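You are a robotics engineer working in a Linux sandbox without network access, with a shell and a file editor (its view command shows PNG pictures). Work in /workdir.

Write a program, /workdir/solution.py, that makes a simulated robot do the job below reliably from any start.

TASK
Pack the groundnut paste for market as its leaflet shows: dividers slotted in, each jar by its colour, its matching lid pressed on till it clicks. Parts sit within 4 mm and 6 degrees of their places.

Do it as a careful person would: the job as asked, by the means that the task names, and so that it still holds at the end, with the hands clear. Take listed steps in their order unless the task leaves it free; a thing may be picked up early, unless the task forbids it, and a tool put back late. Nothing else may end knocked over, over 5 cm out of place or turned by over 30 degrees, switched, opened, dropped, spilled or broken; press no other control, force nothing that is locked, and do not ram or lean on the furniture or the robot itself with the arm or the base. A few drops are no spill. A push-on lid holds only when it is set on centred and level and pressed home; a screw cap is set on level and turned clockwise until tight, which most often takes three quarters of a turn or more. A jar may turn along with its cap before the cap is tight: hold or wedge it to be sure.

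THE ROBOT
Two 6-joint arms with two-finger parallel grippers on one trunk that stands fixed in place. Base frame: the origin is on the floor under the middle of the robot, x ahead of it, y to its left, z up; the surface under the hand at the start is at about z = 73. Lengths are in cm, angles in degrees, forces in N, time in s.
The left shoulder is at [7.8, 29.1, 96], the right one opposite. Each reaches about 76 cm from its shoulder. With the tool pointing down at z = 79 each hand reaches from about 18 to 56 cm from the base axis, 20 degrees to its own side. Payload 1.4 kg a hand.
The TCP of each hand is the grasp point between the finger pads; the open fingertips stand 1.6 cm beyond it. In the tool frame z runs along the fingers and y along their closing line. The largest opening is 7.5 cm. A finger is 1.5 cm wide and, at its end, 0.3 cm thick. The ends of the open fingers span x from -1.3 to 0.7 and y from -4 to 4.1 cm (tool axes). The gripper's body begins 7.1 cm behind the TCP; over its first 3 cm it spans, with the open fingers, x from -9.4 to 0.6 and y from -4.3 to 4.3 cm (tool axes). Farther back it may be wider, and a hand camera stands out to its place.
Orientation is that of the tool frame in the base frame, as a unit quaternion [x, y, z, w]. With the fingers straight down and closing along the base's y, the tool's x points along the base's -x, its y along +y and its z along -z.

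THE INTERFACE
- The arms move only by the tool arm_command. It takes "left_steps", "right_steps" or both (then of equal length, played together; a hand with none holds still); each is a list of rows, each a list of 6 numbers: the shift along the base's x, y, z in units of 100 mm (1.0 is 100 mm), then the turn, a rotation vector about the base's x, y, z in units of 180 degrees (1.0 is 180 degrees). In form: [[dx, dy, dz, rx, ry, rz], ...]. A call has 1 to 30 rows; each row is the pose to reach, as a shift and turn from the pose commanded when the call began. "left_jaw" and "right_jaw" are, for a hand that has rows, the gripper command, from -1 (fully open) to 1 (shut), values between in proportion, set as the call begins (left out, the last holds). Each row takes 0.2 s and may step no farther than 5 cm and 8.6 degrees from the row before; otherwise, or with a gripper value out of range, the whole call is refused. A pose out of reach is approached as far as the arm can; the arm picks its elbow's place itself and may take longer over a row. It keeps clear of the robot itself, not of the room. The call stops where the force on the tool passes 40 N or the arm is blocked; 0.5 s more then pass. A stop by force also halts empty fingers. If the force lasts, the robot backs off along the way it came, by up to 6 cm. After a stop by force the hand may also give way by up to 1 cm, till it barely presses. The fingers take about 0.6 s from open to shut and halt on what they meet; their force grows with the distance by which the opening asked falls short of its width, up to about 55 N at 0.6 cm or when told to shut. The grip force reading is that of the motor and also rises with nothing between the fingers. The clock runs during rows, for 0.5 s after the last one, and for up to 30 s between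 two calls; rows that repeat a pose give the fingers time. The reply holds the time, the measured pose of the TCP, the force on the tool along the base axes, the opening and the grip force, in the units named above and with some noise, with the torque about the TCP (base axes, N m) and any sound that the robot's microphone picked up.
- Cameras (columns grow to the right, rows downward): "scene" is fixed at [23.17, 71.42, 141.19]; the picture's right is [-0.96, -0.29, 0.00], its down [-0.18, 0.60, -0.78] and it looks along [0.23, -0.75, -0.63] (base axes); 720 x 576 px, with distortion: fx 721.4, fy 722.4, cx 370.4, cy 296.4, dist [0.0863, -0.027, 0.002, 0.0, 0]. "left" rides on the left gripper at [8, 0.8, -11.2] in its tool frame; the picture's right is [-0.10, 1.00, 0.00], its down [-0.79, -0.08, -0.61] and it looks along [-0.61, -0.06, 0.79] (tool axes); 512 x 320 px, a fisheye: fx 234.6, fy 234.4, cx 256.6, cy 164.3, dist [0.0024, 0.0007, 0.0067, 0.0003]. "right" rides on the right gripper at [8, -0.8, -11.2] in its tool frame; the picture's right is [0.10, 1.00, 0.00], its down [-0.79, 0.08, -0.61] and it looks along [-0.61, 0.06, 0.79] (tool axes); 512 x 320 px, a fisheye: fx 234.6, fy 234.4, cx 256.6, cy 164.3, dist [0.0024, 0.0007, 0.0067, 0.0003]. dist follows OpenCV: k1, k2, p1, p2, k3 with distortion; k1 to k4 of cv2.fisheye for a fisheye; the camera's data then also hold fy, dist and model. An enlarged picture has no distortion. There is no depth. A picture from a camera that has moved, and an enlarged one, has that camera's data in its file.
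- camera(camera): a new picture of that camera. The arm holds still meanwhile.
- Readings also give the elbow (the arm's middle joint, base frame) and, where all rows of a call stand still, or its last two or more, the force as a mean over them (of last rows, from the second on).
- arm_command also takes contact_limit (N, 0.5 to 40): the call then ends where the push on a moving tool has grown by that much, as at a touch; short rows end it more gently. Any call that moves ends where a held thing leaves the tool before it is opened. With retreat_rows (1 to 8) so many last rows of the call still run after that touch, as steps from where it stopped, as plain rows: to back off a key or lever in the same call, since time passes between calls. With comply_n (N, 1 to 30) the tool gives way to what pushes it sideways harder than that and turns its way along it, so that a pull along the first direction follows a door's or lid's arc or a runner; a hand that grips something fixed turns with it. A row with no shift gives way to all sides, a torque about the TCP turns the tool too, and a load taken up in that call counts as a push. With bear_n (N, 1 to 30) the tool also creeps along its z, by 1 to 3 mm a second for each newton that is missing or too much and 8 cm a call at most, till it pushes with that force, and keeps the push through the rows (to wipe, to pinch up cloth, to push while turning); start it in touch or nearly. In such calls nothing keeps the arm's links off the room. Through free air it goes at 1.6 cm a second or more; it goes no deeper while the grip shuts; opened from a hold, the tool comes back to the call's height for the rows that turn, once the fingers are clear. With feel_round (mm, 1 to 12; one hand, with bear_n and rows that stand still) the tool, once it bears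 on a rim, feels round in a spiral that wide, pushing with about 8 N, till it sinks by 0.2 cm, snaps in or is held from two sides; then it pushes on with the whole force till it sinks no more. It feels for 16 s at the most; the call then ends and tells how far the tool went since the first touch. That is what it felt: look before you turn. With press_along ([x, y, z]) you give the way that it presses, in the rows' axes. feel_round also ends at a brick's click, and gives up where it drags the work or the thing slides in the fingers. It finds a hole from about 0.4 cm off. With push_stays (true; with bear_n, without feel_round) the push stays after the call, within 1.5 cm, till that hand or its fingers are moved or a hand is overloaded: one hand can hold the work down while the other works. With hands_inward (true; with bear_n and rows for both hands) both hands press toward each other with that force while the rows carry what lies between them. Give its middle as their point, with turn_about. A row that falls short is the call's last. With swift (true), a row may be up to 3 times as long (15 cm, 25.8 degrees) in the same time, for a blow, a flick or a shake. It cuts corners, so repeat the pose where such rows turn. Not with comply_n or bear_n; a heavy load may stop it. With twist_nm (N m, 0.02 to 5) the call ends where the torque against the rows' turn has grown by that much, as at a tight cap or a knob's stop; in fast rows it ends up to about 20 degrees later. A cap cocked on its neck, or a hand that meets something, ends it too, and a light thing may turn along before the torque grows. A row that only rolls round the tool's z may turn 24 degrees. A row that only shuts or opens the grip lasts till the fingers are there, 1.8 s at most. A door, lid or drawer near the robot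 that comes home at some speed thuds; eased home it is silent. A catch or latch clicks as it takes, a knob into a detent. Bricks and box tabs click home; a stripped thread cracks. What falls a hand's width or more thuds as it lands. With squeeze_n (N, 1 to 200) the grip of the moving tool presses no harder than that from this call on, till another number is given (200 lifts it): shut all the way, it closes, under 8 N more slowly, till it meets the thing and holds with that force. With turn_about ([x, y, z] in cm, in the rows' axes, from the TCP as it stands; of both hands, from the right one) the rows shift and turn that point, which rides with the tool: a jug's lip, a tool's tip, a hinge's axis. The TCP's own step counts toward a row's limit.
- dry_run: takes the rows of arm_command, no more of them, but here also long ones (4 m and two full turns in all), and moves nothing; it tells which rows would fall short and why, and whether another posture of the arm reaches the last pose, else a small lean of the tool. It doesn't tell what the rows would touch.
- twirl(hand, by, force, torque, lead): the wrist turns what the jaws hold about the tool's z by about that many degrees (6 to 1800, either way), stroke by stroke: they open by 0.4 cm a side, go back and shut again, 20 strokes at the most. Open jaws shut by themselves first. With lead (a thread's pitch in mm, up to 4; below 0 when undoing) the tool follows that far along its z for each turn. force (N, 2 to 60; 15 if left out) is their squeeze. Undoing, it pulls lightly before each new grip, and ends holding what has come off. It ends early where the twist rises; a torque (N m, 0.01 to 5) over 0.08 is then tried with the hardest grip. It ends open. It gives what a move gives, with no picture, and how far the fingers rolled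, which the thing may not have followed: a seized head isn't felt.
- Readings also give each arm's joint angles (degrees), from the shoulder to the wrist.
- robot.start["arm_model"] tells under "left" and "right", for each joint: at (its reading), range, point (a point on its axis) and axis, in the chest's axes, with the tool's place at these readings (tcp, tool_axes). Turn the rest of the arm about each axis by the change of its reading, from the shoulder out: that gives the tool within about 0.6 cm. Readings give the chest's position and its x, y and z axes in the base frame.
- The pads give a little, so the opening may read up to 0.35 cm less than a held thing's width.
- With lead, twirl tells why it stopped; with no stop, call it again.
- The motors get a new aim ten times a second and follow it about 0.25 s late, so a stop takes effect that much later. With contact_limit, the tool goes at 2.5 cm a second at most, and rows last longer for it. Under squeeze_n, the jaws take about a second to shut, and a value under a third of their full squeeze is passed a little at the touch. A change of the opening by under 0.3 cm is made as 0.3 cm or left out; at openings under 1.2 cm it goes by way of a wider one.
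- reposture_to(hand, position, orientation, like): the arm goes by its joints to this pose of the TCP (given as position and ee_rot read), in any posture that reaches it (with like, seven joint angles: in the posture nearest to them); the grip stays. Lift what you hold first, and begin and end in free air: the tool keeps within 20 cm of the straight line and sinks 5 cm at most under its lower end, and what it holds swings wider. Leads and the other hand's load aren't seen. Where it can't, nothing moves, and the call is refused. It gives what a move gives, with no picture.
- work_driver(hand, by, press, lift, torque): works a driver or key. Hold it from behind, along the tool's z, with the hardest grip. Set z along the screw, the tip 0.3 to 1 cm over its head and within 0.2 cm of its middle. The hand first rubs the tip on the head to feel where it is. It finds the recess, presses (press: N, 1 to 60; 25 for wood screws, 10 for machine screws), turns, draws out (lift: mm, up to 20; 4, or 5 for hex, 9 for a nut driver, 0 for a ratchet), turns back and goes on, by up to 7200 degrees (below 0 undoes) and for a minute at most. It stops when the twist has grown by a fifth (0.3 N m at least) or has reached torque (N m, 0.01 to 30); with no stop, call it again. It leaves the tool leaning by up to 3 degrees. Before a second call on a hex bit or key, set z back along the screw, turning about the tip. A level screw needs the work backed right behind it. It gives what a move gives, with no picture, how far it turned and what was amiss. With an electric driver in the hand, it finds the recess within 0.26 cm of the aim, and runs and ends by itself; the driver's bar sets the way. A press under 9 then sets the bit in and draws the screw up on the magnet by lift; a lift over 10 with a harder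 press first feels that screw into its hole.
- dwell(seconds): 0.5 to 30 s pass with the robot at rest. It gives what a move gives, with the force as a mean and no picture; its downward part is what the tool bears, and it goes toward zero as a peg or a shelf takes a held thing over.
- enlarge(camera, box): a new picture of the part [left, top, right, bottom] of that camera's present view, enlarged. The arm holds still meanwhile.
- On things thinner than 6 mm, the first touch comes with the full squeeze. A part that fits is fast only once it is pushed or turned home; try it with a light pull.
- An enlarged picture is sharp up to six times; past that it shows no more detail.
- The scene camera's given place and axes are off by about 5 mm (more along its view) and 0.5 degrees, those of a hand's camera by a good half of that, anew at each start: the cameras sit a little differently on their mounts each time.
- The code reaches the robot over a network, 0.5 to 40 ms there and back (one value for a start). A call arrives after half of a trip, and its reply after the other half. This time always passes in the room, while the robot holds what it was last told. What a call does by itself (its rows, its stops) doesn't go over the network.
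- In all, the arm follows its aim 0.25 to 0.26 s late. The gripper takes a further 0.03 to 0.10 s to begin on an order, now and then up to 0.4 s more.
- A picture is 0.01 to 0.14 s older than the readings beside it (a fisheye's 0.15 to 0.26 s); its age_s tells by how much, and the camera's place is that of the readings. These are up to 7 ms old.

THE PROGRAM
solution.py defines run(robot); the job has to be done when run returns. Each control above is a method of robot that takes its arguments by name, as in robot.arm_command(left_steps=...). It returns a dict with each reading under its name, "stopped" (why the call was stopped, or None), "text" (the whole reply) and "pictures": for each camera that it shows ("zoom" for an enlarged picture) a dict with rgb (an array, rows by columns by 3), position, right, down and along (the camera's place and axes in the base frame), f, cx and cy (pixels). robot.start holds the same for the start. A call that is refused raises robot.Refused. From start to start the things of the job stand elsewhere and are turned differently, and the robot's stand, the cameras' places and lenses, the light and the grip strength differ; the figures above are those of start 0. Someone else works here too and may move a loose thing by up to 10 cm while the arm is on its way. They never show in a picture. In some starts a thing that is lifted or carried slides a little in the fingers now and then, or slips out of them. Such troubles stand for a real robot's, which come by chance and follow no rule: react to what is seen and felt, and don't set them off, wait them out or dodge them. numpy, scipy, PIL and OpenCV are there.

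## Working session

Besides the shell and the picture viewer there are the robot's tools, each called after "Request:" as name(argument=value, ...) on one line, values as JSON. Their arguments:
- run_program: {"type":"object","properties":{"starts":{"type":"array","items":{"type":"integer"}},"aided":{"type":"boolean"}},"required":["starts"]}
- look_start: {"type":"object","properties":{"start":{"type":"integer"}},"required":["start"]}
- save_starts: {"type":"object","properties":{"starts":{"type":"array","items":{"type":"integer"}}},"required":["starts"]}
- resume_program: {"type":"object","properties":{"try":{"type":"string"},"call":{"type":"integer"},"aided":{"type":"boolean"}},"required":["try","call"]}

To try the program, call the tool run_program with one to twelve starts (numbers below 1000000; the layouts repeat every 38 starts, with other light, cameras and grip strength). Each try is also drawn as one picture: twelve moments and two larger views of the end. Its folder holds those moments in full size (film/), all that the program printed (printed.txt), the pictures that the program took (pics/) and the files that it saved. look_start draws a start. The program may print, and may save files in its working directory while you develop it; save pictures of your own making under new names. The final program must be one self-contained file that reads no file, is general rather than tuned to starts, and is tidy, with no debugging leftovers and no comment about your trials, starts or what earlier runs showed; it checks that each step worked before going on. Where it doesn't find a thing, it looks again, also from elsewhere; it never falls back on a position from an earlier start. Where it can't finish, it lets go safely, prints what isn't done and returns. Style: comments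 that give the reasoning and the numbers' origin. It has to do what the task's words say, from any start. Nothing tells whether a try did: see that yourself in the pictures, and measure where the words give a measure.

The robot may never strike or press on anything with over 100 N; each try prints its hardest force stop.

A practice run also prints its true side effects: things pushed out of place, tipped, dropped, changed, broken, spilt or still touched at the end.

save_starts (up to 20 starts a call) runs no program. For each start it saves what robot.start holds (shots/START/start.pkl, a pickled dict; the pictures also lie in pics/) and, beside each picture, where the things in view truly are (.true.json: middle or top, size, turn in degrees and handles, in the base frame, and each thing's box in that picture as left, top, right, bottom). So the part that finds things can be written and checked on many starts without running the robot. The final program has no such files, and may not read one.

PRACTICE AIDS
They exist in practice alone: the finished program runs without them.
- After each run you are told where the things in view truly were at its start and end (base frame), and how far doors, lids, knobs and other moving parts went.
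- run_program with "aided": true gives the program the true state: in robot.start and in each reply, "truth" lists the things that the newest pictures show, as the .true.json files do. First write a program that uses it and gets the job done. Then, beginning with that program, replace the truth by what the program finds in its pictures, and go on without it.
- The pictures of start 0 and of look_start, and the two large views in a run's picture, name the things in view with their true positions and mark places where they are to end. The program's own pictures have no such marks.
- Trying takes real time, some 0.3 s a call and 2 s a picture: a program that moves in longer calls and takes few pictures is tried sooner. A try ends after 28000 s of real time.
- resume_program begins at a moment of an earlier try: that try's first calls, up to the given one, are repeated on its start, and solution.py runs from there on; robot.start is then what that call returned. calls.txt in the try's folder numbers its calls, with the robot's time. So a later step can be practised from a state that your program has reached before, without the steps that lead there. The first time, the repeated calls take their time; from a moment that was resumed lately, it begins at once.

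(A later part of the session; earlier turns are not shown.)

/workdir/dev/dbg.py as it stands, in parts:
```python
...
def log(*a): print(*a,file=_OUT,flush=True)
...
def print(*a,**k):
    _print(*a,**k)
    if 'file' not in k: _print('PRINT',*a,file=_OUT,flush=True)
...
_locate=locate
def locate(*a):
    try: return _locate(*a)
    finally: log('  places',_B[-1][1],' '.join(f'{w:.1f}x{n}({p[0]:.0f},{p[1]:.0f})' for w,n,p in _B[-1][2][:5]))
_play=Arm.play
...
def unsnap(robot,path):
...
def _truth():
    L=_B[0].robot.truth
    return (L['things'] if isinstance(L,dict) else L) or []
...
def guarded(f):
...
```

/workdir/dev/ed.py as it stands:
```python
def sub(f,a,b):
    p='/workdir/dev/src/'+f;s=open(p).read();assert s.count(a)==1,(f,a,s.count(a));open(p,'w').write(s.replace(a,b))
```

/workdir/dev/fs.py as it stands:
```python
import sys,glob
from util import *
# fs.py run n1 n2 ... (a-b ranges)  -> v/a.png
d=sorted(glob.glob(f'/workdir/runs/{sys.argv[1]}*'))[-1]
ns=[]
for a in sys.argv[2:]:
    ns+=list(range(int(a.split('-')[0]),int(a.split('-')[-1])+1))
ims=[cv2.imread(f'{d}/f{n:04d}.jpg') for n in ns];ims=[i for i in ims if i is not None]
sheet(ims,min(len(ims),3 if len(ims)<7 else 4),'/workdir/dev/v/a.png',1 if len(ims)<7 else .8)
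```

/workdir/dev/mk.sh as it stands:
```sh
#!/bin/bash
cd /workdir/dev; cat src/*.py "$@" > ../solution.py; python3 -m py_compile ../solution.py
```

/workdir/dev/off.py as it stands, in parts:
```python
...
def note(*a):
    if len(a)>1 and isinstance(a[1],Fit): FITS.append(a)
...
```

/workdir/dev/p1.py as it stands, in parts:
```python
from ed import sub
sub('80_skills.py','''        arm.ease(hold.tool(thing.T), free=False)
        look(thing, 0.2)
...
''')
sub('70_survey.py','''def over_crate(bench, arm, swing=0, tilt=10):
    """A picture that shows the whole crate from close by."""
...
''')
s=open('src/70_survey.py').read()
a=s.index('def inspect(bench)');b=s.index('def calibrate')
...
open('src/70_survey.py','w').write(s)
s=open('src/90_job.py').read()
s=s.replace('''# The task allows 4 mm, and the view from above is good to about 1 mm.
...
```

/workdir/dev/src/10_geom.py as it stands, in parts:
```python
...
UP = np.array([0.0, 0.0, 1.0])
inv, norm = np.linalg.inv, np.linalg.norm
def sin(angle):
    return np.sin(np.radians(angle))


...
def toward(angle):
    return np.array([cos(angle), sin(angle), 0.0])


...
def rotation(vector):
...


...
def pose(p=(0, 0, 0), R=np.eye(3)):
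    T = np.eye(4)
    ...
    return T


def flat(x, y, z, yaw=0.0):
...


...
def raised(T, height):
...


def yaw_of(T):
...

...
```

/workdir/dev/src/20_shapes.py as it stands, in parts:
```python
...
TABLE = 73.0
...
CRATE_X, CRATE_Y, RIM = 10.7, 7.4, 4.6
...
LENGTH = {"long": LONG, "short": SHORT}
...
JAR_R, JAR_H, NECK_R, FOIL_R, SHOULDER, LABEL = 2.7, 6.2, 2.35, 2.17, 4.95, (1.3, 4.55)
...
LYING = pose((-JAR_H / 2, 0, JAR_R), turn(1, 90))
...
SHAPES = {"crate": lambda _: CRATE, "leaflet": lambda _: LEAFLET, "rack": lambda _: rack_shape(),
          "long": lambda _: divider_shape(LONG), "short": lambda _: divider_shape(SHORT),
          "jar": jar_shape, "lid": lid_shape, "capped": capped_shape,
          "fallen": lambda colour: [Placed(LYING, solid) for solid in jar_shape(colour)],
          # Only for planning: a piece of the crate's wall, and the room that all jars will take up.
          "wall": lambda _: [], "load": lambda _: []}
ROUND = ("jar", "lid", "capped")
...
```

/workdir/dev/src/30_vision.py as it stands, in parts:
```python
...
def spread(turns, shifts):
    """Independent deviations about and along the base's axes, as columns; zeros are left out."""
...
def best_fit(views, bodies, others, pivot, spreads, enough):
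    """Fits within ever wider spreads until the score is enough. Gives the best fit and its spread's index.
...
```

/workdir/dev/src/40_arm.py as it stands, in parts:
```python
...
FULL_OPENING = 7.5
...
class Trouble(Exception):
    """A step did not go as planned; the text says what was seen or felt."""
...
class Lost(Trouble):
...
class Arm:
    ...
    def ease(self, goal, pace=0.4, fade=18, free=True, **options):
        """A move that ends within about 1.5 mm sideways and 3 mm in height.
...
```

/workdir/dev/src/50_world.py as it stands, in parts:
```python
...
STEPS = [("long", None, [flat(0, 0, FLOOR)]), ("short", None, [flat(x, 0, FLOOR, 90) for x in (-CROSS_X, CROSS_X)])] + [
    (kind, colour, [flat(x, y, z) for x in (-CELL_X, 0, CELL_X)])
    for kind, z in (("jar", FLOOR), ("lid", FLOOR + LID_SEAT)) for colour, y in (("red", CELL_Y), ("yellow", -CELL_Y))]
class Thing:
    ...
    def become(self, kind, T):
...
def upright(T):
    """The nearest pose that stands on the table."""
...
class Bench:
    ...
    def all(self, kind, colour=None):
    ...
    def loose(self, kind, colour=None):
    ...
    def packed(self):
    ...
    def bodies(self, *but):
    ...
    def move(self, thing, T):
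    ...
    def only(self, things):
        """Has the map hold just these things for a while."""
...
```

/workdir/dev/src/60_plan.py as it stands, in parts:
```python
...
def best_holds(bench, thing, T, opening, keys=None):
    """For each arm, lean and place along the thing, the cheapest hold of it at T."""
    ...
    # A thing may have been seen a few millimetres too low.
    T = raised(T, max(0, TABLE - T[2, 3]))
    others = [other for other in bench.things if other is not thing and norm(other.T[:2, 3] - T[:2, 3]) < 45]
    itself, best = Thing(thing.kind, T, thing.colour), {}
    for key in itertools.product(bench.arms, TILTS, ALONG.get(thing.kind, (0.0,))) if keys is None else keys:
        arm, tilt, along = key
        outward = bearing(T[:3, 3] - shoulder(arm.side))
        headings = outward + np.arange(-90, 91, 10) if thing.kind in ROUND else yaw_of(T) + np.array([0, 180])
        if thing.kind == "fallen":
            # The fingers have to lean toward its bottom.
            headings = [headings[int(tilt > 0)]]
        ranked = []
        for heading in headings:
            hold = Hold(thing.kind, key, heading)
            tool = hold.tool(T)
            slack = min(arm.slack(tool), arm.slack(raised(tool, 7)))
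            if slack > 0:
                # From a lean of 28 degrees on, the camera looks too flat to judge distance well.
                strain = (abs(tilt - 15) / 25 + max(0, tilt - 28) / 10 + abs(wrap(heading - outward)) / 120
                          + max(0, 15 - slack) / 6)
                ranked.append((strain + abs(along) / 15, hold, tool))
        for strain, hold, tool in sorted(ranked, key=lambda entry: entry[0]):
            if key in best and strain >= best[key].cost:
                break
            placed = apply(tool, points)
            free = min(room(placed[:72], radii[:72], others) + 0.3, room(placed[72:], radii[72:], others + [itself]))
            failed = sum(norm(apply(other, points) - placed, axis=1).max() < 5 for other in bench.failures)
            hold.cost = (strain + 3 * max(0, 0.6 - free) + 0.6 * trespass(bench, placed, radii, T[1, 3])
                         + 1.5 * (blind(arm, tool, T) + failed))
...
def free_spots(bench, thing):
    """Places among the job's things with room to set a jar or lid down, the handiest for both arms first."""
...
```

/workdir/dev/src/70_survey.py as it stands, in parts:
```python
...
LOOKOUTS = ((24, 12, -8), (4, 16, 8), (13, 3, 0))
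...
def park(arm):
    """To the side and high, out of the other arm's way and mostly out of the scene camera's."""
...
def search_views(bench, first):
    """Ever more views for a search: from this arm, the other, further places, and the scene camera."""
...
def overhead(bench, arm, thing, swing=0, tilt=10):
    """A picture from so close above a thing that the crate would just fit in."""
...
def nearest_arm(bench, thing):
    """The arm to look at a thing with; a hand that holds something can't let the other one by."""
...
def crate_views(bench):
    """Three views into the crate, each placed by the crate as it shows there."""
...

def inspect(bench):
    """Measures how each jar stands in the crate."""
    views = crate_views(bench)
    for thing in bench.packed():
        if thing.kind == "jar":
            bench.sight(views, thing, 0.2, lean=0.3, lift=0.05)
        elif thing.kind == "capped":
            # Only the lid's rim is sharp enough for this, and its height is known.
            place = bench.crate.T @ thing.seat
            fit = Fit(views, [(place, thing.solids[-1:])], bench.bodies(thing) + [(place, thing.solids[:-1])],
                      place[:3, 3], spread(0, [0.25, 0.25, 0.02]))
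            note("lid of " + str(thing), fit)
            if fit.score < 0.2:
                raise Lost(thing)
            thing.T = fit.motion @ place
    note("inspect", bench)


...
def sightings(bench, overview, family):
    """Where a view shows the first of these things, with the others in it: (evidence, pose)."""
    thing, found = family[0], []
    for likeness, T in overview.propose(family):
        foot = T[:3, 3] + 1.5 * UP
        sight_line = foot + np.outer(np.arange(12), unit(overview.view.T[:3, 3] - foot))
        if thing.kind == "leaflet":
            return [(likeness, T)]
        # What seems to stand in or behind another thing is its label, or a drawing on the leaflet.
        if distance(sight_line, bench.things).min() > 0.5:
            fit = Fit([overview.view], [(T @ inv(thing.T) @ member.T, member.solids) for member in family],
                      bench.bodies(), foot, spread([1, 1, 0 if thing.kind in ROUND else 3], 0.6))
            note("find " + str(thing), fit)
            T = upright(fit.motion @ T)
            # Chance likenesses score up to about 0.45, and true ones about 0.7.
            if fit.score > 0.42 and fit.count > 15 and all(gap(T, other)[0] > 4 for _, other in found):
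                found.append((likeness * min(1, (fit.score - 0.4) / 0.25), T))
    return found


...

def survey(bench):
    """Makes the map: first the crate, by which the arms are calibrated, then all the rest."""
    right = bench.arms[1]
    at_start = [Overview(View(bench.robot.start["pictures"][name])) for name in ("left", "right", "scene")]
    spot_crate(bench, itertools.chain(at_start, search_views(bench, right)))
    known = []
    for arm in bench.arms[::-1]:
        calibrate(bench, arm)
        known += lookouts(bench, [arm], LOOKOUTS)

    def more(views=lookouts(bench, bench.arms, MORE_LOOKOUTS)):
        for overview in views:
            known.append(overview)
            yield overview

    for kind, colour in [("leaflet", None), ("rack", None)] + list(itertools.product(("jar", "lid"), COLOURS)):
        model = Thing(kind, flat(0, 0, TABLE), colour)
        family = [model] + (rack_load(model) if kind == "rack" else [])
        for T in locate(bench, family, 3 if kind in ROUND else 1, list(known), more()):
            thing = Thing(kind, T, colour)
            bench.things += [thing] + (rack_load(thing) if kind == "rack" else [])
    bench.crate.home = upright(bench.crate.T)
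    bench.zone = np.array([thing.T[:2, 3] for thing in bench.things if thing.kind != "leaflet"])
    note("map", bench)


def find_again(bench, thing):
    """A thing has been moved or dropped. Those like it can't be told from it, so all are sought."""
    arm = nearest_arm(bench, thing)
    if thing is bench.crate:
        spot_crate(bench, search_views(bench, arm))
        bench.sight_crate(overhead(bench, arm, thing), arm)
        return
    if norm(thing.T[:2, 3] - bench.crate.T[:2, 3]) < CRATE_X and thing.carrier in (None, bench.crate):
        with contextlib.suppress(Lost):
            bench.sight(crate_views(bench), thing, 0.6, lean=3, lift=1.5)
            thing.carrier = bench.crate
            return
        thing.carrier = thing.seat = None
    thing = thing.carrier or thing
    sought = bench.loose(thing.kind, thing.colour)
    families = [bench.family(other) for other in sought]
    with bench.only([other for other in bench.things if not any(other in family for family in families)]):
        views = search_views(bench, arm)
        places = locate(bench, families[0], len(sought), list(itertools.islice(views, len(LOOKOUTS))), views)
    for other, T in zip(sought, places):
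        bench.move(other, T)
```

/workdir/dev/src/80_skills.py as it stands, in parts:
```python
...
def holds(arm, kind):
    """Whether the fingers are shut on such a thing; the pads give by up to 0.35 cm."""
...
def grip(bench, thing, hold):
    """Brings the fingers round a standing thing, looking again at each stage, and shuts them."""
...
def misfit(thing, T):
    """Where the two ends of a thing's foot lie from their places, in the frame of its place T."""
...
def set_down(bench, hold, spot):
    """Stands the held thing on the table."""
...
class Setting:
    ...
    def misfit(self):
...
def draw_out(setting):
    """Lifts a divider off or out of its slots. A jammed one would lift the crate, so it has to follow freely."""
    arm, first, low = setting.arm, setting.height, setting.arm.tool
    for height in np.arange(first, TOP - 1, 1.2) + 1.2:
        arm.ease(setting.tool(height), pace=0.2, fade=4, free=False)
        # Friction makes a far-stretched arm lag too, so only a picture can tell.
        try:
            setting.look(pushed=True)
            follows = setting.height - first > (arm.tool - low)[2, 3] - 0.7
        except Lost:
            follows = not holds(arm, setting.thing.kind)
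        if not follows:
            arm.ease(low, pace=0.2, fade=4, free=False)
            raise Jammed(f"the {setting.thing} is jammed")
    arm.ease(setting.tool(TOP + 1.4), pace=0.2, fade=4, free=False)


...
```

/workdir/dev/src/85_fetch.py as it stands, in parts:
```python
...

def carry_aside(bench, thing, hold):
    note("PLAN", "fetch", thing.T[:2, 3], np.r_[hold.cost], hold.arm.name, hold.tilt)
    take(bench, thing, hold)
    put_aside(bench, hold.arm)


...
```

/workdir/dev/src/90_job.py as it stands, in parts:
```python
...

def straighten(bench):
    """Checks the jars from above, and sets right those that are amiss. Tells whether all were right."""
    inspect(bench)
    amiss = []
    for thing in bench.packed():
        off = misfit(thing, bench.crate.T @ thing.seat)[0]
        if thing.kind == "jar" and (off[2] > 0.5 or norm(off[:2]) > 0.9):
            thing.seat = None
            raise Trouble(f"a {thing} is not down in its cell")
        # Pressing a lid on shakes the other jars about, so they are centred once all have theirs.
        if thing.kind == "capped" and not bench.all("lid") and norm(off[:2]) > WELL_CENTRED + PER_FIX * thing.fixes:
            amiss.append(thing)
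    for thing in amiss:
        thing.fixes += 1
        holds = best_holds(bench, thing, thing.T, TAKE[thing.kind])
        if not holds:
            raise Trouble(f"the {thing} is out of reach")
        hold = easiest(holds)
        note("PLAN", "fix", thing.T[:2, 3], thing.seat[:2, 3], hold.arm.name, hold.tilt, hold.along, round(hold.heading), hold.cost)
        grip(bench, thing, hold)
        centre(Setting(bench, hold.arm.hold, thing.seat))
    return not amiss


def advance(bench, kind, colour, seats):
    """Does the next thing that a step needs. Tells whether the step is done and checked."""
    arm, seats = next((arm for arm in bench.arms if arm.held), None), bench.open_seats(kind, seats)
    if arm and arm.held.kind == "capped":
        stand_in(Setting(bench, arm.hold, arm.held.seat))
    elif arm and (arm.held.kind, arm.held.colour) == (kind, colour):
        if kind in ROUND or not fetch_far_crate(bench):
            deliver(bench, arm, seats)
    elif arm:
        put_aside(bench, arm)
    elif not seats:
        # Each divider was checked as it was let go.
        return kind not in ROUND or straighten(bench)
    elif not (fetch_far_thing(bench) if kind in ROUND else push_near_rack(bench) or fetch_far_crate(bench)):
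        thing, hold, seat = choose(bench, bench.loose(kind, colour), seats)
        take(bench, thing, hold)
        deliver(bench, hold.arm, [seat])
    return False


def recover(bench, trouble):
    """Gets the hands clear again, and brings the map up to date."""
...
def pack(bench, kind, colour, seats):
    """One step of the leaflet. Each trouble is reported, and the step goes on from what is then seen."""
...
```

```bash
cd /workdir/dev; cat > t_ed.py <<'EOF'
from ed import sub
sub('80_skills.py','''        except Lost:
            follows = not holds(arm, setting.thing.kind)
''','''        except Lost as lost:
            if lost.thing is setting.thing:
                raise
            follows = False
''')
# ---- survey
sub('70_survey.py','''def inspect(bench):
    """Measures how each jar stands in the crate."""
    views = crate_views(bench)
    for thing in bench.packed():
        if thing.kind == "jar":
''','''def inspect(bench, things):
    """Measures how these things stand in the crate."""
    views = crate_views(bench)
    for thing in things:
        if thing.kind in LENGTH:
            # Its slots let it do no more than stand too high, at one end or both.
            axes = np.kron(np.eye(2), thing.T[:3, :3])
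            fit, _ = best_fit(views, [(thing.T, thing.solids)], bench.bodies(thing), thing.T[:3, 3],
                              [axes @ spread([0, 10 * lift, 0], [0.06, 0.06, lift]) for lift in (0.05, 0.3, 0.8)], 0.55)
            note(str(thing), fit)
            if fit.score < 0.3:
                raise Lost(thing)
            thing.T = fit.motion @ thing.T
        elif thing.kind == "jar":
''')
sub('70_survey.py','''            T = upright(fit.motion @ T)
''','''            T = flat(*(fit.motion @ T)[:2, 3], T[2, 3], yaw_of(fit.motion @ T))
''')
old=open('src/70_survey.py').read()
a=old.index('def locate(');b=old.index('def survey(')
sub('70_survey.py',old[a:b],'''def locate(bench, models, count, known, more):
    """The `count` best attested places of things like these families, as (kind, pose).

    It takes all known views, and as many more as it needs.
    """
    def weight(place):
        return sum(evidence ** 2 for evidence, _, _ in place)

    def near(T, places):
        return [place for place in places if norm((place[0][2] - T)[:2, 3]) < (4.5 if models[0][0].colour else 10)]

    places, chosen = [[] for _ in models], []
    for number, overview in enumerate(itertools.chain(known, more), 1):
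        for family, own in zip(models, places):
            for evidence, T in sightings(bench, overview, family):
                if not near(T, own):
                    own.append([(0, None, T)])
                place = near(T, own)[0]
                place.append((evidence, family[0].kind, T))
                place.sort(key=lambda sighting: -sighting[0])
        chosen = []
        for place in sorted(sum(places, []), key=weight, reverse=True):
            if not near(place[0][2], chosen):
                chosen.append(place)
        note("places", models[0][0], [(round(weight(p), 2), p[0][1][0] + str(len(p) - 1), p[0][2][:2, 3]) for p in chosen])
        if number >= len(known) and len(chosen) >= count and weight(chosen[count - 1]) > 0.5:
            break
    if len(chosen) < count:
        raise Trouble(f"a {models[0][0]} is not to be seen")
    return [place[0][1:] for place in chosen[:count]]


''')
sub('70_survey.py','''        for T in locate(bench, family, 3 if kind in ROUND else 1, list(known), more()):
''','''        # The leaflet's foot is too far for the hands' low cameras to place it well.
        views = (at_start[-1:], itertools.chain(known, more())) if kind == "leaflet" else (list(known), more())
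        for _, T in locate(bench, [family], 3 if kind in ROUND else 1, *views):
''')
old=open('src/70_survey.py').read()
a=old.index('    thing = thing.carrier or thing\n    sought')
sub('70_survey.py',old[a:],'''    thing = thing.carrier or thing
    if thing.kind in LENGTH:
        raise Trouble(f"the {thing} has fallen out of its slots")
    sought, models = bench.loose(thing.kind, thing.colour), [bench.family(thing)]
    if thing.kind in ("jar", "fallen"):
        # A dropped jar may stand, or lie on the table or on the crate's rim.
        sought = bench.loose("jar", thing.colour) + bench.loose("fallen", thing.colour)
        models = [[Thing(kind, flat(0, 0, TABLE + z), thing.colour)] for kind, z in (("jar", 0), ("fallen", 0), ("fallen", RIM))]
    with bench.only([other for other in bench.things if other not in sought and other.carrier not in sought]):
        views = search_views(bench, arm)
        places = locate(bench, models, len(sought), list(itertools.islice(views, len(LOOKOUTS))), views)
    for other, (kind, T) in zip(sought, places):
        bench.move(other, T)
        other.become(kind, T)
''')
# ---- job
sub('90_job.py','''def straighten(bench):
    """Checks the jars from above, and sets right those that are amiss. Tells whether all were right."""
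    inspect(bench)
    amiss = []
    for thing in bench.packed():
        off = misfit(thing, bench.crate.T @ thing.seat)[0]
        if thing.kind == "jar" and (off[2] > 0.5 or norm(off[:2]) > 0.9):
''','''def check_dividers(bench, kind):
    """Checks from above that the dividers of this kind are down at both ends."""
    inspect(bench, bench.all(kind))
    for thing in bench.all(kind):
        high = misfit(thing, bench.crate.T @ thing.seat)[:, 2].max()
        note("CHECK", thing, misfit(thing, bench.crate.T @ thing.seat).ravel())
        if high > 0.45:
            thing.seat = None
            raise Trouble(f"the {thing} stands {high:.1f} cm too high")
        thing.T = bench.crate.T @ thing.seat
    return True


def straighten(bench):
    """Checks the jars from above, and sets right those that are amiss. Tells whether all were right."""
    jars, amiss = [thing for thing in bench.packed() if thing.kind in ROUND], []
    inspect(bench, jars)
    for thing in jars:
        off = misfit(thing, bench.crate.T @ thing.seat)[0]
        if thing.kind == "jar" and (off[2] > 0.5 or norm(off[:2]) > 0.9):
''')
sub('90_job.py','''    elif not seats:
        # Each divider was checked as it was let go.
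        return kind not in ROUND or straighten(bench)
''','''    elif bench.all("fallen"):
        stand_up(bench, bench.all("fallen")[0])
    elif not seats:
        return straighten(bench) if kind in ROUND else check_dividers(bench, kind)
''')
sub('85_fetch.py','''def carry_aside(''','''def size_up(bench, jar):
    """From close above, makes sure that a jar lies, and finds the end that its mouth is at."""
    arm, T = nearest_arm(bench, jar), jar.T
    views, guesses = [overhead(bench, arm, jar, swing, 0) for swing in (-35, 35)], []
    for kind, yaw in (("jar", 0), ("fallen", 0), ("fallen", 180)):
        start = T @ flat(0, 0, 0, yaw)
        fit, _ = best_fit(views, [(start, SHAPES[kind](jar.colour))], bench.bodies(jar), T[:3, 3] + JAR_R * UP,
                          [spread([0, 2, 8 * size], [size, size, 0.4]) for size in (0.8, 1.6)], 0.7)
        note(f"size {kind} {yaw}", fit)
        guesses.append((fit.score, kind, fit.motion @ start))
    score, kind, T = max(guesses, key=lambda guess: guess[0])
    if score < 0.3:
        raise Lost(jar)
    jar.become(kind, T)


def stand_up(bench, jar):
    """A jar on its side is taken across its body, and the wrist turns it upright.

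    The hand clears the table at leans from -45 to 53 degrees, so it may have to leave the
    jar leaning by up to 25 degrees. That rocks it upright, as it only topples from 42 on.
    """
    size_up(bench, jar)
    if jar.kind == "jar":
        return
    # The open fingers have 1 cm to spare on each side, which helps beside a wall.
    keys = itertools.product(bench.arms, (-44, -36, -28, -20, -12, 20, 28, 36, 44, 52), (0, -0.7, 0.7, -1.4, 1.4, -1.9, 1.9))
    takes = best_holds(bench, jar, jar.T, FULL_OPENING, list(keys))
    standing = Thing("jar", jar.T, jar.colour)
    for hold in sorted(takes.values(), key=lambda hold: hold.cost):
        turned = hold.tilt - np.sign(hold.tilt) * 90
        key = hold.arm, np.clip(turned, -45, 53), 0.0
        with bench.only([thing for thing in bench.things if thing is not jar]):
            ways = [(leave, spot) for spot in itertools.islice(free_spots(bench, jar), 14)
                    for leave in best_holds(bench, standing, spot, FULL_OPENING, [key]).values()]
        if ways:
            break
    else:
        bench.failures.clear()
        raise Trouble(f"the {jar} can't be taken where it lies")
    leave, spot = min(ways, key=lambda way: way[0].cost)
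    note("PLAN", "stand up", jar.T[:3, 3], np.r_[hold.heading, hold.along, leave.heading, leave.tilt], hold.arm.name, hold.tilt, spot[:2, 3])
    grip(bench, jar, hold)
    arm = hold.arm
    jar.become("jar", jar.T @ LYING)
    arm.grip, arm.hold = arm.grip @ LYING, leave
    arm.ease(raised(arm.tool, 3), fade=8)
    lean = leave.tilt - turned
    set_down(bench, leave, raised(spot, JAR_R * sin(abs(lean))) @ pose(R=rotation(lean * toward(leave.heading - 90))))


def carry_aside(''')
sub('60_plan.py','''                ranked.append((strain + abs(along) / 15, hold, tool))''','''                if thing.kind == "fallen":
                    # The more the hand leans, the less the jar does when it is let go.
                    strain = abs(abs(tilt) - 40) / 20 + abs(along) + max(0, 15 - slack) / 6
                ranked.append((strain + abs(along) / 15, hold, tool))''')
EOF
python3 t_ed.py && ./mk.sh dbg.py; sed -i "s/f'{w:.1f}x{n}(/f'{w:.1f}{n}(/" dbg.py; cat off.py; sed -n 1,200p /workdir/runs/039_start20/log.txt | grep -n "PLAN\|TROUBLE\|SOUND" | cut -c1-200 | head -20
```

```text
from lib import *
import pickle,json
def note(*a):
    if len(a)>1 and isinstance(a[1],Fit): FITS.append(a)
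import lib;lib.note=note;FITS=[]
SEATS=[s for x in STEPS for s in x[2]]
_P={}
def pic(run,at):
    if run not in _P: _P[run]=[(f,json.load(open(f))) for f in glob.glob(f'{run}/pics/*_zoom.json')]
    f,p=min(_P[run],key=lambda e:norm(e[1]['position']-at));return dict(p,rgb=cv2.imread(f[:-4]+'png')[:,:,::-1])
def load(path):
    d=pickle.load(open(path,'rb'));b=Bench.__new__(Bench);b.state=d['state'];b.cov=d['cov'];b.zone=d['zone'];b.arms=[];b.failures=[]
    b.things=[Thing(k,T,c) for k,T,c,_,_ in d['things']];b.crate=b.all('crate')[0]
    for t,(_,_,_,c,s) in zip(b.things,d['things']): t.carrier=None if c is None else b.things[c];t.seat=None if s is None else SEATS[s]
    for i,(name,x) in enumerate(zip(('left','right'),d['arms'])):
        a=Arm.__new__(Arm);a.name=name;a.side=1-2*i;a.offsets=b.state[6*i:6*i+6];(a.rest,a.unsure,a.mount,a.given_mount,h,a.grip,ho)=x
        a.joints=a.rest;a.opening=7.5;a.views=[];a.held=None if h is None else b.things[h];a.hold=ho and Hold(ho[0],(a,ho[1],ho[2]),ho[3]);b.arms.append(a)
    if 'arm' not in d: return b
    a=b.arms[d['arm']=='right'];a.joints=d['joints'];a.opening=d['opening']
    v=View(pic(os.path.dirname(path),(forward(a.side,a.joints)@a.given_mount)[:3,3]));v.joints=d['joints'];a.place(v)
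    return b,a,v,d
def looks(pat,who=None):
    for f in sorted(glob.glob(f'/workdir/runs/{pat}/L*.pkl'),key=lambda f:(os.path.dirname(f),int(f.split('/L')[-1][:-4]))):
        d=pickle.load(open(f,'rb'))
        if who is None or who(d): yield f
def held_kind(d):
    h=d['arms'][d['arm']=='right'][4];return None if h is None else d['things'][h][0]
def true_of(d,kind,p):
    return min((t for t in d['truth'] if kind in t['name'] and 'rack' not in t['name']),key=lambda t:norm(t['centre']-p),default=None)
def true_crate(d):
    t=true_of(d,'crate',np.zeros(3));return t and flat(*t['centre'][:2],t['foot_top_z'][0],t['yaw'])
26:PLAN long divider [32.12  7.03] [0. 0.] left 12 0.0 -112 1.3 call 47
49:PLAN short divider [28.81  8.07] [3.3 0. ] right 19 -2.6 67 1.0 call 82
74:PLAN short divider [25.12 10.06] [-3.3  0. ] left 12 -2.6 -112 1.4 call 122
99:PLAN fetch [60.36  5.54] [1.08] left 32 call 163
107:PLAN red jar [32.68 36.16] [6.6 3.3] left 26 0.0 3 2.7 call 184
132:PLAN red jar [42.46 24.62] [0.  3.3] left 12 0.0 -8 0.7 call 217
141:  SOUND/STOP [] stopped in row 8 (left hand): the held thing left the tool; the commanded pose is now the measured one 459.6 call 231
143:TROUBLE the left arm was stopped: stopped in row 8 (left hand): the held thing left the tool; the commanded pose is now the measured one [('travel', 1307), ('glide', 894), ('_p', 2332), ('play', 8
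146:TROUBLE a red jar is not to be seen [('recover', 2235), ('find_again', 1523), ('locate', 2328), ('locate', 1475)] call 274
149:TROUBLE a red jar is not to be seen [('recover', 2235), ('find_again', 1523), ('locate', 2328), ('locate', 1475)] call 317
152:TROUBLE a red jar is not to be seen [('recover', 2235), ('find_again', 1523), ('locate', 2328), ('locate', 1475)] call 362
155:TROUBLE a red jar is not to be seen [('recover', 2235), ('find_again', 1523), ('locate', 2328), ('locate', 1475)] call 407
158:TROUBLE a red jar is not to be seen [('recover', 2235), ('find_again', 1523), ('locate', 2328), ('locate', 1475)] call 450
161:TROUBLE a red jar is not to be seen [('recover', 2235), ('find_again', 1523), ('locate', 2328), ('locate', 1475)] call 493
164:TROUBLE a red jar is not to be seen [('recover', 2235), ('find_again', 1523), ('locate', 2328), ('locate', 1475)] call 536
```

```bash
cd /workdir/dev; cat > x_f.py <<'EOF'
def _r(robot):
    b=unsnap(robot,'/workdir/runs/039_start20/s217.pkl');robot.n=231
    for a in b.arms: a.rest=a.joints
    for t in b.packed():
        if t.kind not in ROUND: t.T=b.crate.T@t.seat
    j=min(b.loose('jar'),key=lambda t:norm(t.T[:2,3]-(42.5,24.6)))
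    try:
        recover(b,Lost(j))
        log('after',[(str(t),t.T[:3,3],yaw_of(t.T)) for t in b.things if t.colour=='red'])
        log('TRUTH',[(t['centre'],t['tilt'],t['yaw']) for t in _truth() if 'jar' in t['name']])
        pack(b,*STEPS[2])
    except Trouble as t: print('Not finished',t)
    for a in b.arms: park(a)
run=guarded(_r)
EOF
./mk.sh dbg.py x_f.py
```

```text
(no output)
```

Request:
resume_program(try="039_start20", call=231, aided=true)

```text
start 20: the program ran to its end; ended at 723 s after 133 calls; force stops 0; side effects: none; picture: runs/041_start20/film.png
truly, at the start (base frame, cm): market crate middle [46.5, 6.5, 75.3], turned -90.0 degrees; long divider middle [31.4, 6.9, 75.6], turned -113.0 degrees; short divider middle [23.7, 10.2, 75.6], turned -113.0 degrees; short divider middle [27.5, 8.6, 75.6], turned -113.0 degrees; smooth paste jar middle [59.0, 22.9, 76.1], turned -33.0 degrees; smooth paste jar middle [44.1, 32.3, 76.1], turned -161.0 degrees; smooth paste jar middle [32.1, 26.5, 76.1], turned -31.0 degrees; crunchy paste jar middle [55.5, 31.5, 76.1], turned 107.0 degrees; crunchy paste jar middle [42.0, 24.1, 76.1], turned -94.0 degrees; crunchy paste jar middle [32.1, 35.9, 76.1], turned -50.0 degrees; jar lid middle [60.5, -19.4, 73.8], turned -82.0 degrees; jar lid middle [47.1, -9.6, 73.8], turned -35.0 degrees; jar lid middle [26.3, -11.9, 73.8], turned 150.0 degrees; jar lid middle [60.0, 4.8, 73.8], turned -158.0 degrees; jar lid middle [40.3, -21.0, 73.8], turned -33.0 degrees; jar lid middle [35.7, -11.4, 73.8], turned -77.0 degrees
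truly, at the end (base frame, cm): market crate middle [45.5, 6.7, 75.3], turned -88.0 degrees; long divider middle [45.4, 6.7, 75.6], turned -88.0 degrees; short divider middle [45.3, 10.1, 75.6], turned 2.0 degrees; short divider middle [45.5, 3.5, 75.6], turned -178.0 degrees; smooth paste jar middle [59.0, 22.9, 76.1], turned -33.0 degrees; smooth paste jar middle [44.1, 32.3, 76.1], turned -161.0 degrees; smooth paste jar middle [32.1, 26.5, 76.1], turned -31.0 degrees; crunchy paste jar middle [48.6, 7.2, 76.9], turned 59.0 degrees; crunchy paste jar middle [48.4, 13.6, 76.9], turned -116.0 degrees; crunchy paste jar middle [49.1, 0.4, 76.9], turned -98.0 degrees; jar lid middle [60.5, -19.4, 73.8], turned -82.0 degrees; jar lid middle [47.1, -9.6, 73.8], turned -35.0 degrees; jar lid middle [26.3, -11.9, 73.8], turned 150.0 degrees; jar lid middle [29.7, -3.7, 73.8], turned 172.0 degrees; jar lid middle [40.3, -21.0, 73.8], turned -33.0 degrees; jar lid middle [35.7, -11.4, 73.8], turned -77.0 degrees
```

```bash
cd /workdir/dev; cut -c1-260 /workdir/runs/041_start20/log.txt | head -48
```

```text
  places red jar 5.7j6(56,32) 0.5f4(44,22)
after [('red jar', array([56.05, 32.1 , 73.  ]), np.float64(-0.0018908404540145616)), ('red jar', array([50.74,  0.2 , 73.85]), np.float64(-43.73463818970757)), ('red jar on its side', array([44.31, 21.55, 73.  ]), np.float64(85.90198466671357)), ('red lid', a
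TRUTH [([59.0, 22.9, 76.1], 0, -33.0), ([44.1, 32.3, 76.1], 0, -161.0), ([32.1, 26.5, 76.1], 0, -31.0), ([55.5, 31.5, 76.1], 0, 107.0), ([44.0, 21.6, 75.7], 90, 175.0), ([49.3, 0.3, 76.9], 0, -99.0), ([60.5, -19.4, 73.8], 0, -82.0), ([47.1, -9.6, 73.8], 0, -35
    [1] size jar 0 score 0.13 n 68 z 1.5 [ 0.   -2.28 -0.51  0.41 -0.61 -0.02]
    [2] size fallen 0 score 0.51 n 185 z 1.4 [ 0.   -0.02 -0.23  0.63  0.24 -0.44]
    [3] size fallen 180 score 0.41 n 113 z 1.2 [ 0.   -0.15 -0.52  0.59 -0.12 -0.39]
PLAN stand up [44.93 21.79 72.56] [ 265.67    0.   -103.32  -45.  ] left 28 [29.2 20. ] call 260
    [4] red jar on its side score 0.44 n 114 z 0.7 [-0.06  0.    0.81  0.03 -0.13  0.2 ]
    [5] yellow jar score 0.65 n 101 z 1.2 [ 0.03  0.37  0.   -0.4  -0.31 -0.1 ]
    [6] yellow jar score 0.61 n 41 z 0.6 [-0.06 -0.07  0.   -0.28 -0.32 -0.01]
    [7] red jar on its side score 0.39 n 102 z 0.3 [ 0.04 -0.   -0.05  0.02 -0.06  0.04]
    [8] red jar on its side score 0.31 n 76 z 0.3 [ 0.1  -0.01 -0.04  0.07 -0.07 -0.03]
  take miss [0.06 0.02 0.06]
  grip 5.29
    [9] held red jar score 0.61 n 119 z 0.7 [ 0.   -0.1   0.    0.05  0.   -0.01]
PLAN red jar [56.05 32.1 ] [0.  3.3] left 12 0.0 2 0.7 call 280
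    [10] red jar score 0.57 n 160 z 0.9 [ 0.04  0.27  0.    0.21 -0.3  -0.15]
    [11] yellow jar score 0.59 n 31 z 0.2 [ 0.01  0.02  0.   -0.05  0.07  0.05]
    [12] yellow jar score 0.63 n 141 z 1.4 [-0.09  0.1   0.    0.78  0.62 -0.15]
    [13] red jar score 0.58 n 157 z 0.6 [ 0.16  0.12  0.    0.08 -0.08 -0.02]
    [14] red jar score 0.58 n 149 z 0.6 [ 0.08 -0.01  0.    0.03 -0.11 -0.01]
  take miss [-0.09  0.01 -0.  ]
  grip 5.26
    [15] held red jar score 0.64 n 134 z 0.2 [ 0.    0.16  0.   -0.    0.    0.01]
    [16] crate0 score 0.81 n 661 z 1.1 [-0.22 -0.26 -0.29 -0.11  0.26 -0.05]
    [17] held red jar score 0.59 n 124 z 0.2 [ 0.   -0.13  0.    0.    0.    0.  ]
     misfit [-0.04  0.24  9.2  -0.04  0.24  9.2 ] 1.0 TRUE [-0.1  0.1  9.2] tilt 1 dz 0.1 EST [-0.04  0.18  9.2 ] 297
    [18] crate0 score 0.79 n 663 z 0.9 [-0.17 -0.34  0.05  0.02  0.03  0.01]
    [19] held red jar score 0.58 n 132 z 0.3 [ 0.   -0.01  0.   -0.    0.    0.02]
     misfit [-0.29 -0.38  6.51 -0.29 -0.38  6.51] 1.3 TRUE [-0.3 -0.4  6.5] tilt 1 dz 0.1 EST [-0.27 -0.31  6.51] 300
    [20] crate0 score 0.77 n 658 z 0.8 [-0.09 -0.3   0.03 -0.01 -0.02 -0.01]
    [21] held red jar score 0.57 n 121 z 0.1 [ 0.    0.12  0.    0.   -0.   -0.  ]
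     misfit [-0.09  0.13  4.51 -0.09  0.13  4.51] 0.3 TRUE [-0.1  0.1  4.5] tilt 0 dz 0.0 EST [-0.09  0.14  4.51] 303
    [22] crate0 score 0.75 n 650 z 0.8 [-0.11 -0.23 -0.08  0.05 -0.09 -0.01]
     misfit [-0.32 -0.33  2.74 -0.32 -0.33  2.74] 0.7 TRUE [-0.3 -0.4  2.7] tilt 1 dz 0.1 EST [-0.29 -0.3   2.74] 306
    [23] crate0 score 0.73 n 587 z 0.6 [-0.15  0.07  0.25 -0.01 -0.02 -0.06]
     misfit [-0.33 -0.17  0.06 -0.33 -0.17  0.06] 0.4 TRUE [-0.4 -0.2  0. ] tilt 0 dz 0.0 EST [-0.31 -0.17  0.06] 309
    [24] crate0 score 0.79 n 710 z 0.9 [-0.14 -0.02  0.12 -0.    0.15 -0.05]
    [25] red jar score 0.51 n 104 z 0.5 [ 0.04  0.23  0.    0.01 -0.   -0.03]
  DONE red jar [-0.33 -0.16  0.03 -0.33 -0.16  0.03] 623.1
PLAN red jar [29.22 20.11] [-6.6  3.3] left 19 0.0 -63 1.1 call 313
    [26] red jar score 0.59 n 152 z 1.2 [ 0.03  0.42  0.   -0.18  0.31 -0.11]
    [27] yellow jar score 0.62 n 142 z 0.8 [ 0.27  0.12  0.   -0.12  0.28  0.05]
    [28] red jar score 0.58 n 147 z 0.7 [ 0.05  0.2   0.    0.06 -0.06 -0.07]
    [29] red jar score 0.59 n 139 z 0.6 [-0.12 -0.01  0.   -0.02 -0.09 -0.03]
  take miss [-0.16  0.02 -0.34]
  grip 5.29
    [30] held red jar score 0.70 n 146 z 0.6 [ 0.   -0.18  0.    0.03 -0.02 -0.  ]
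```

View /workdir/runs/041_start20/film.png

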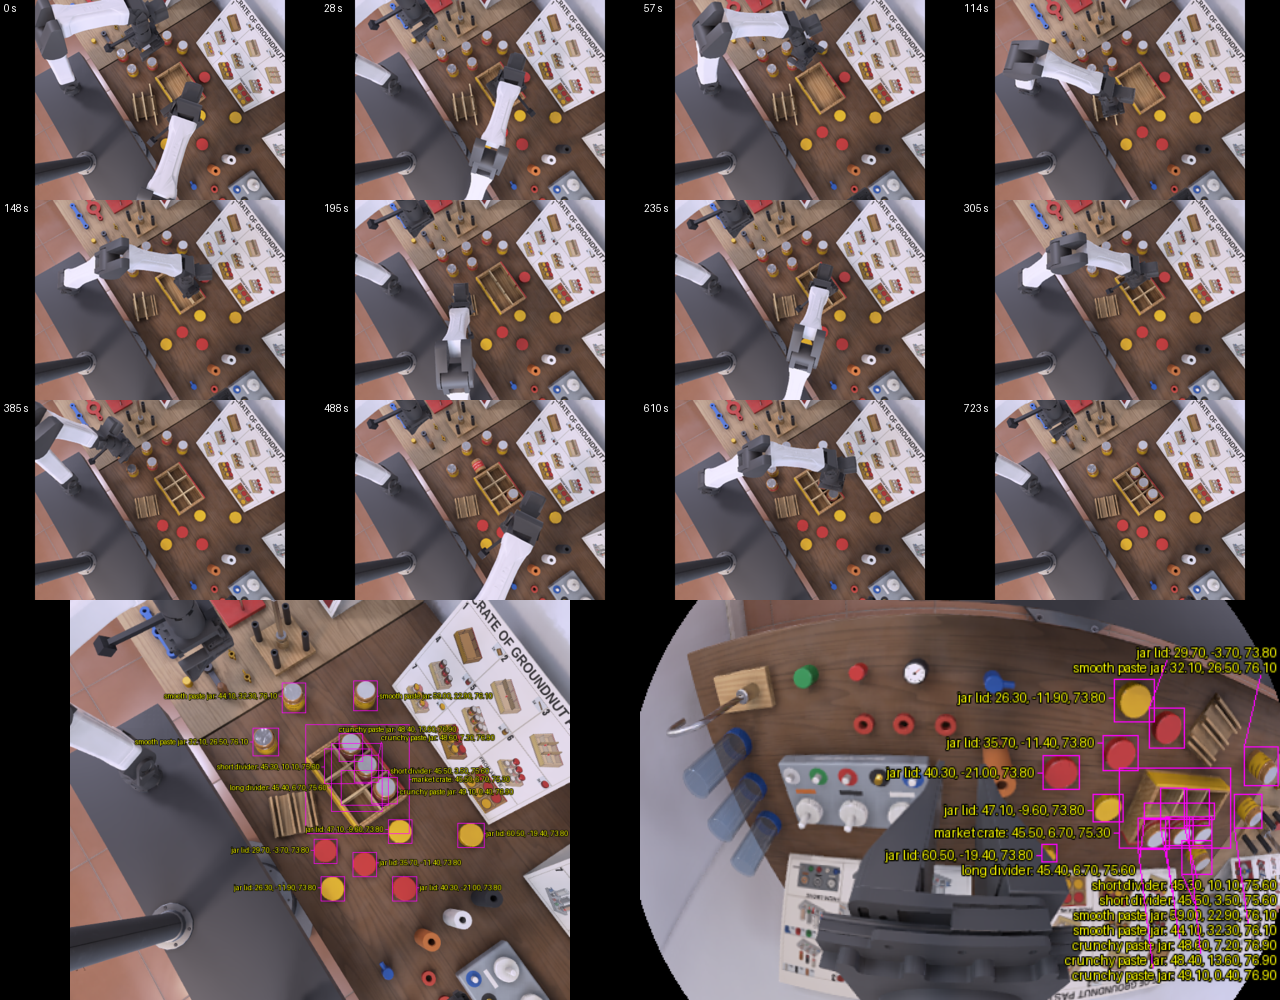

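```bash
cd /workdir/dev; python3 fs.py 041_start20 1-9; ls /workdir/runs/041_start20/pics | head -40
```

```text
269_left.json
269_left.png
272_left.json
272_left.png
275_left.json
275_left.png
279_right.json
279_right.png
284_right.json
284_right.png
287_right.json
287_right.png
292_zoom.json
292_zoom.png
296_zoom.json
296_zoom.png
301_zoom.json
301_zoom.png
304_zoom.json
304_zoom.png
308_zoom.json
308_zoom.png
314_zoom.json
314_zoom.png
321_zoom.json
321_zoom.png
324_zoom.json
324_zoom.png
328_zoom.json
328_zoom.png
332_zoom.json
332_zoom.png
336_zoom.json
336_zoom.png
339_zoom.json
339_zoom.png
342_zoom.json
342_zoom.png
346_zoom.json
346_zoom.png
```

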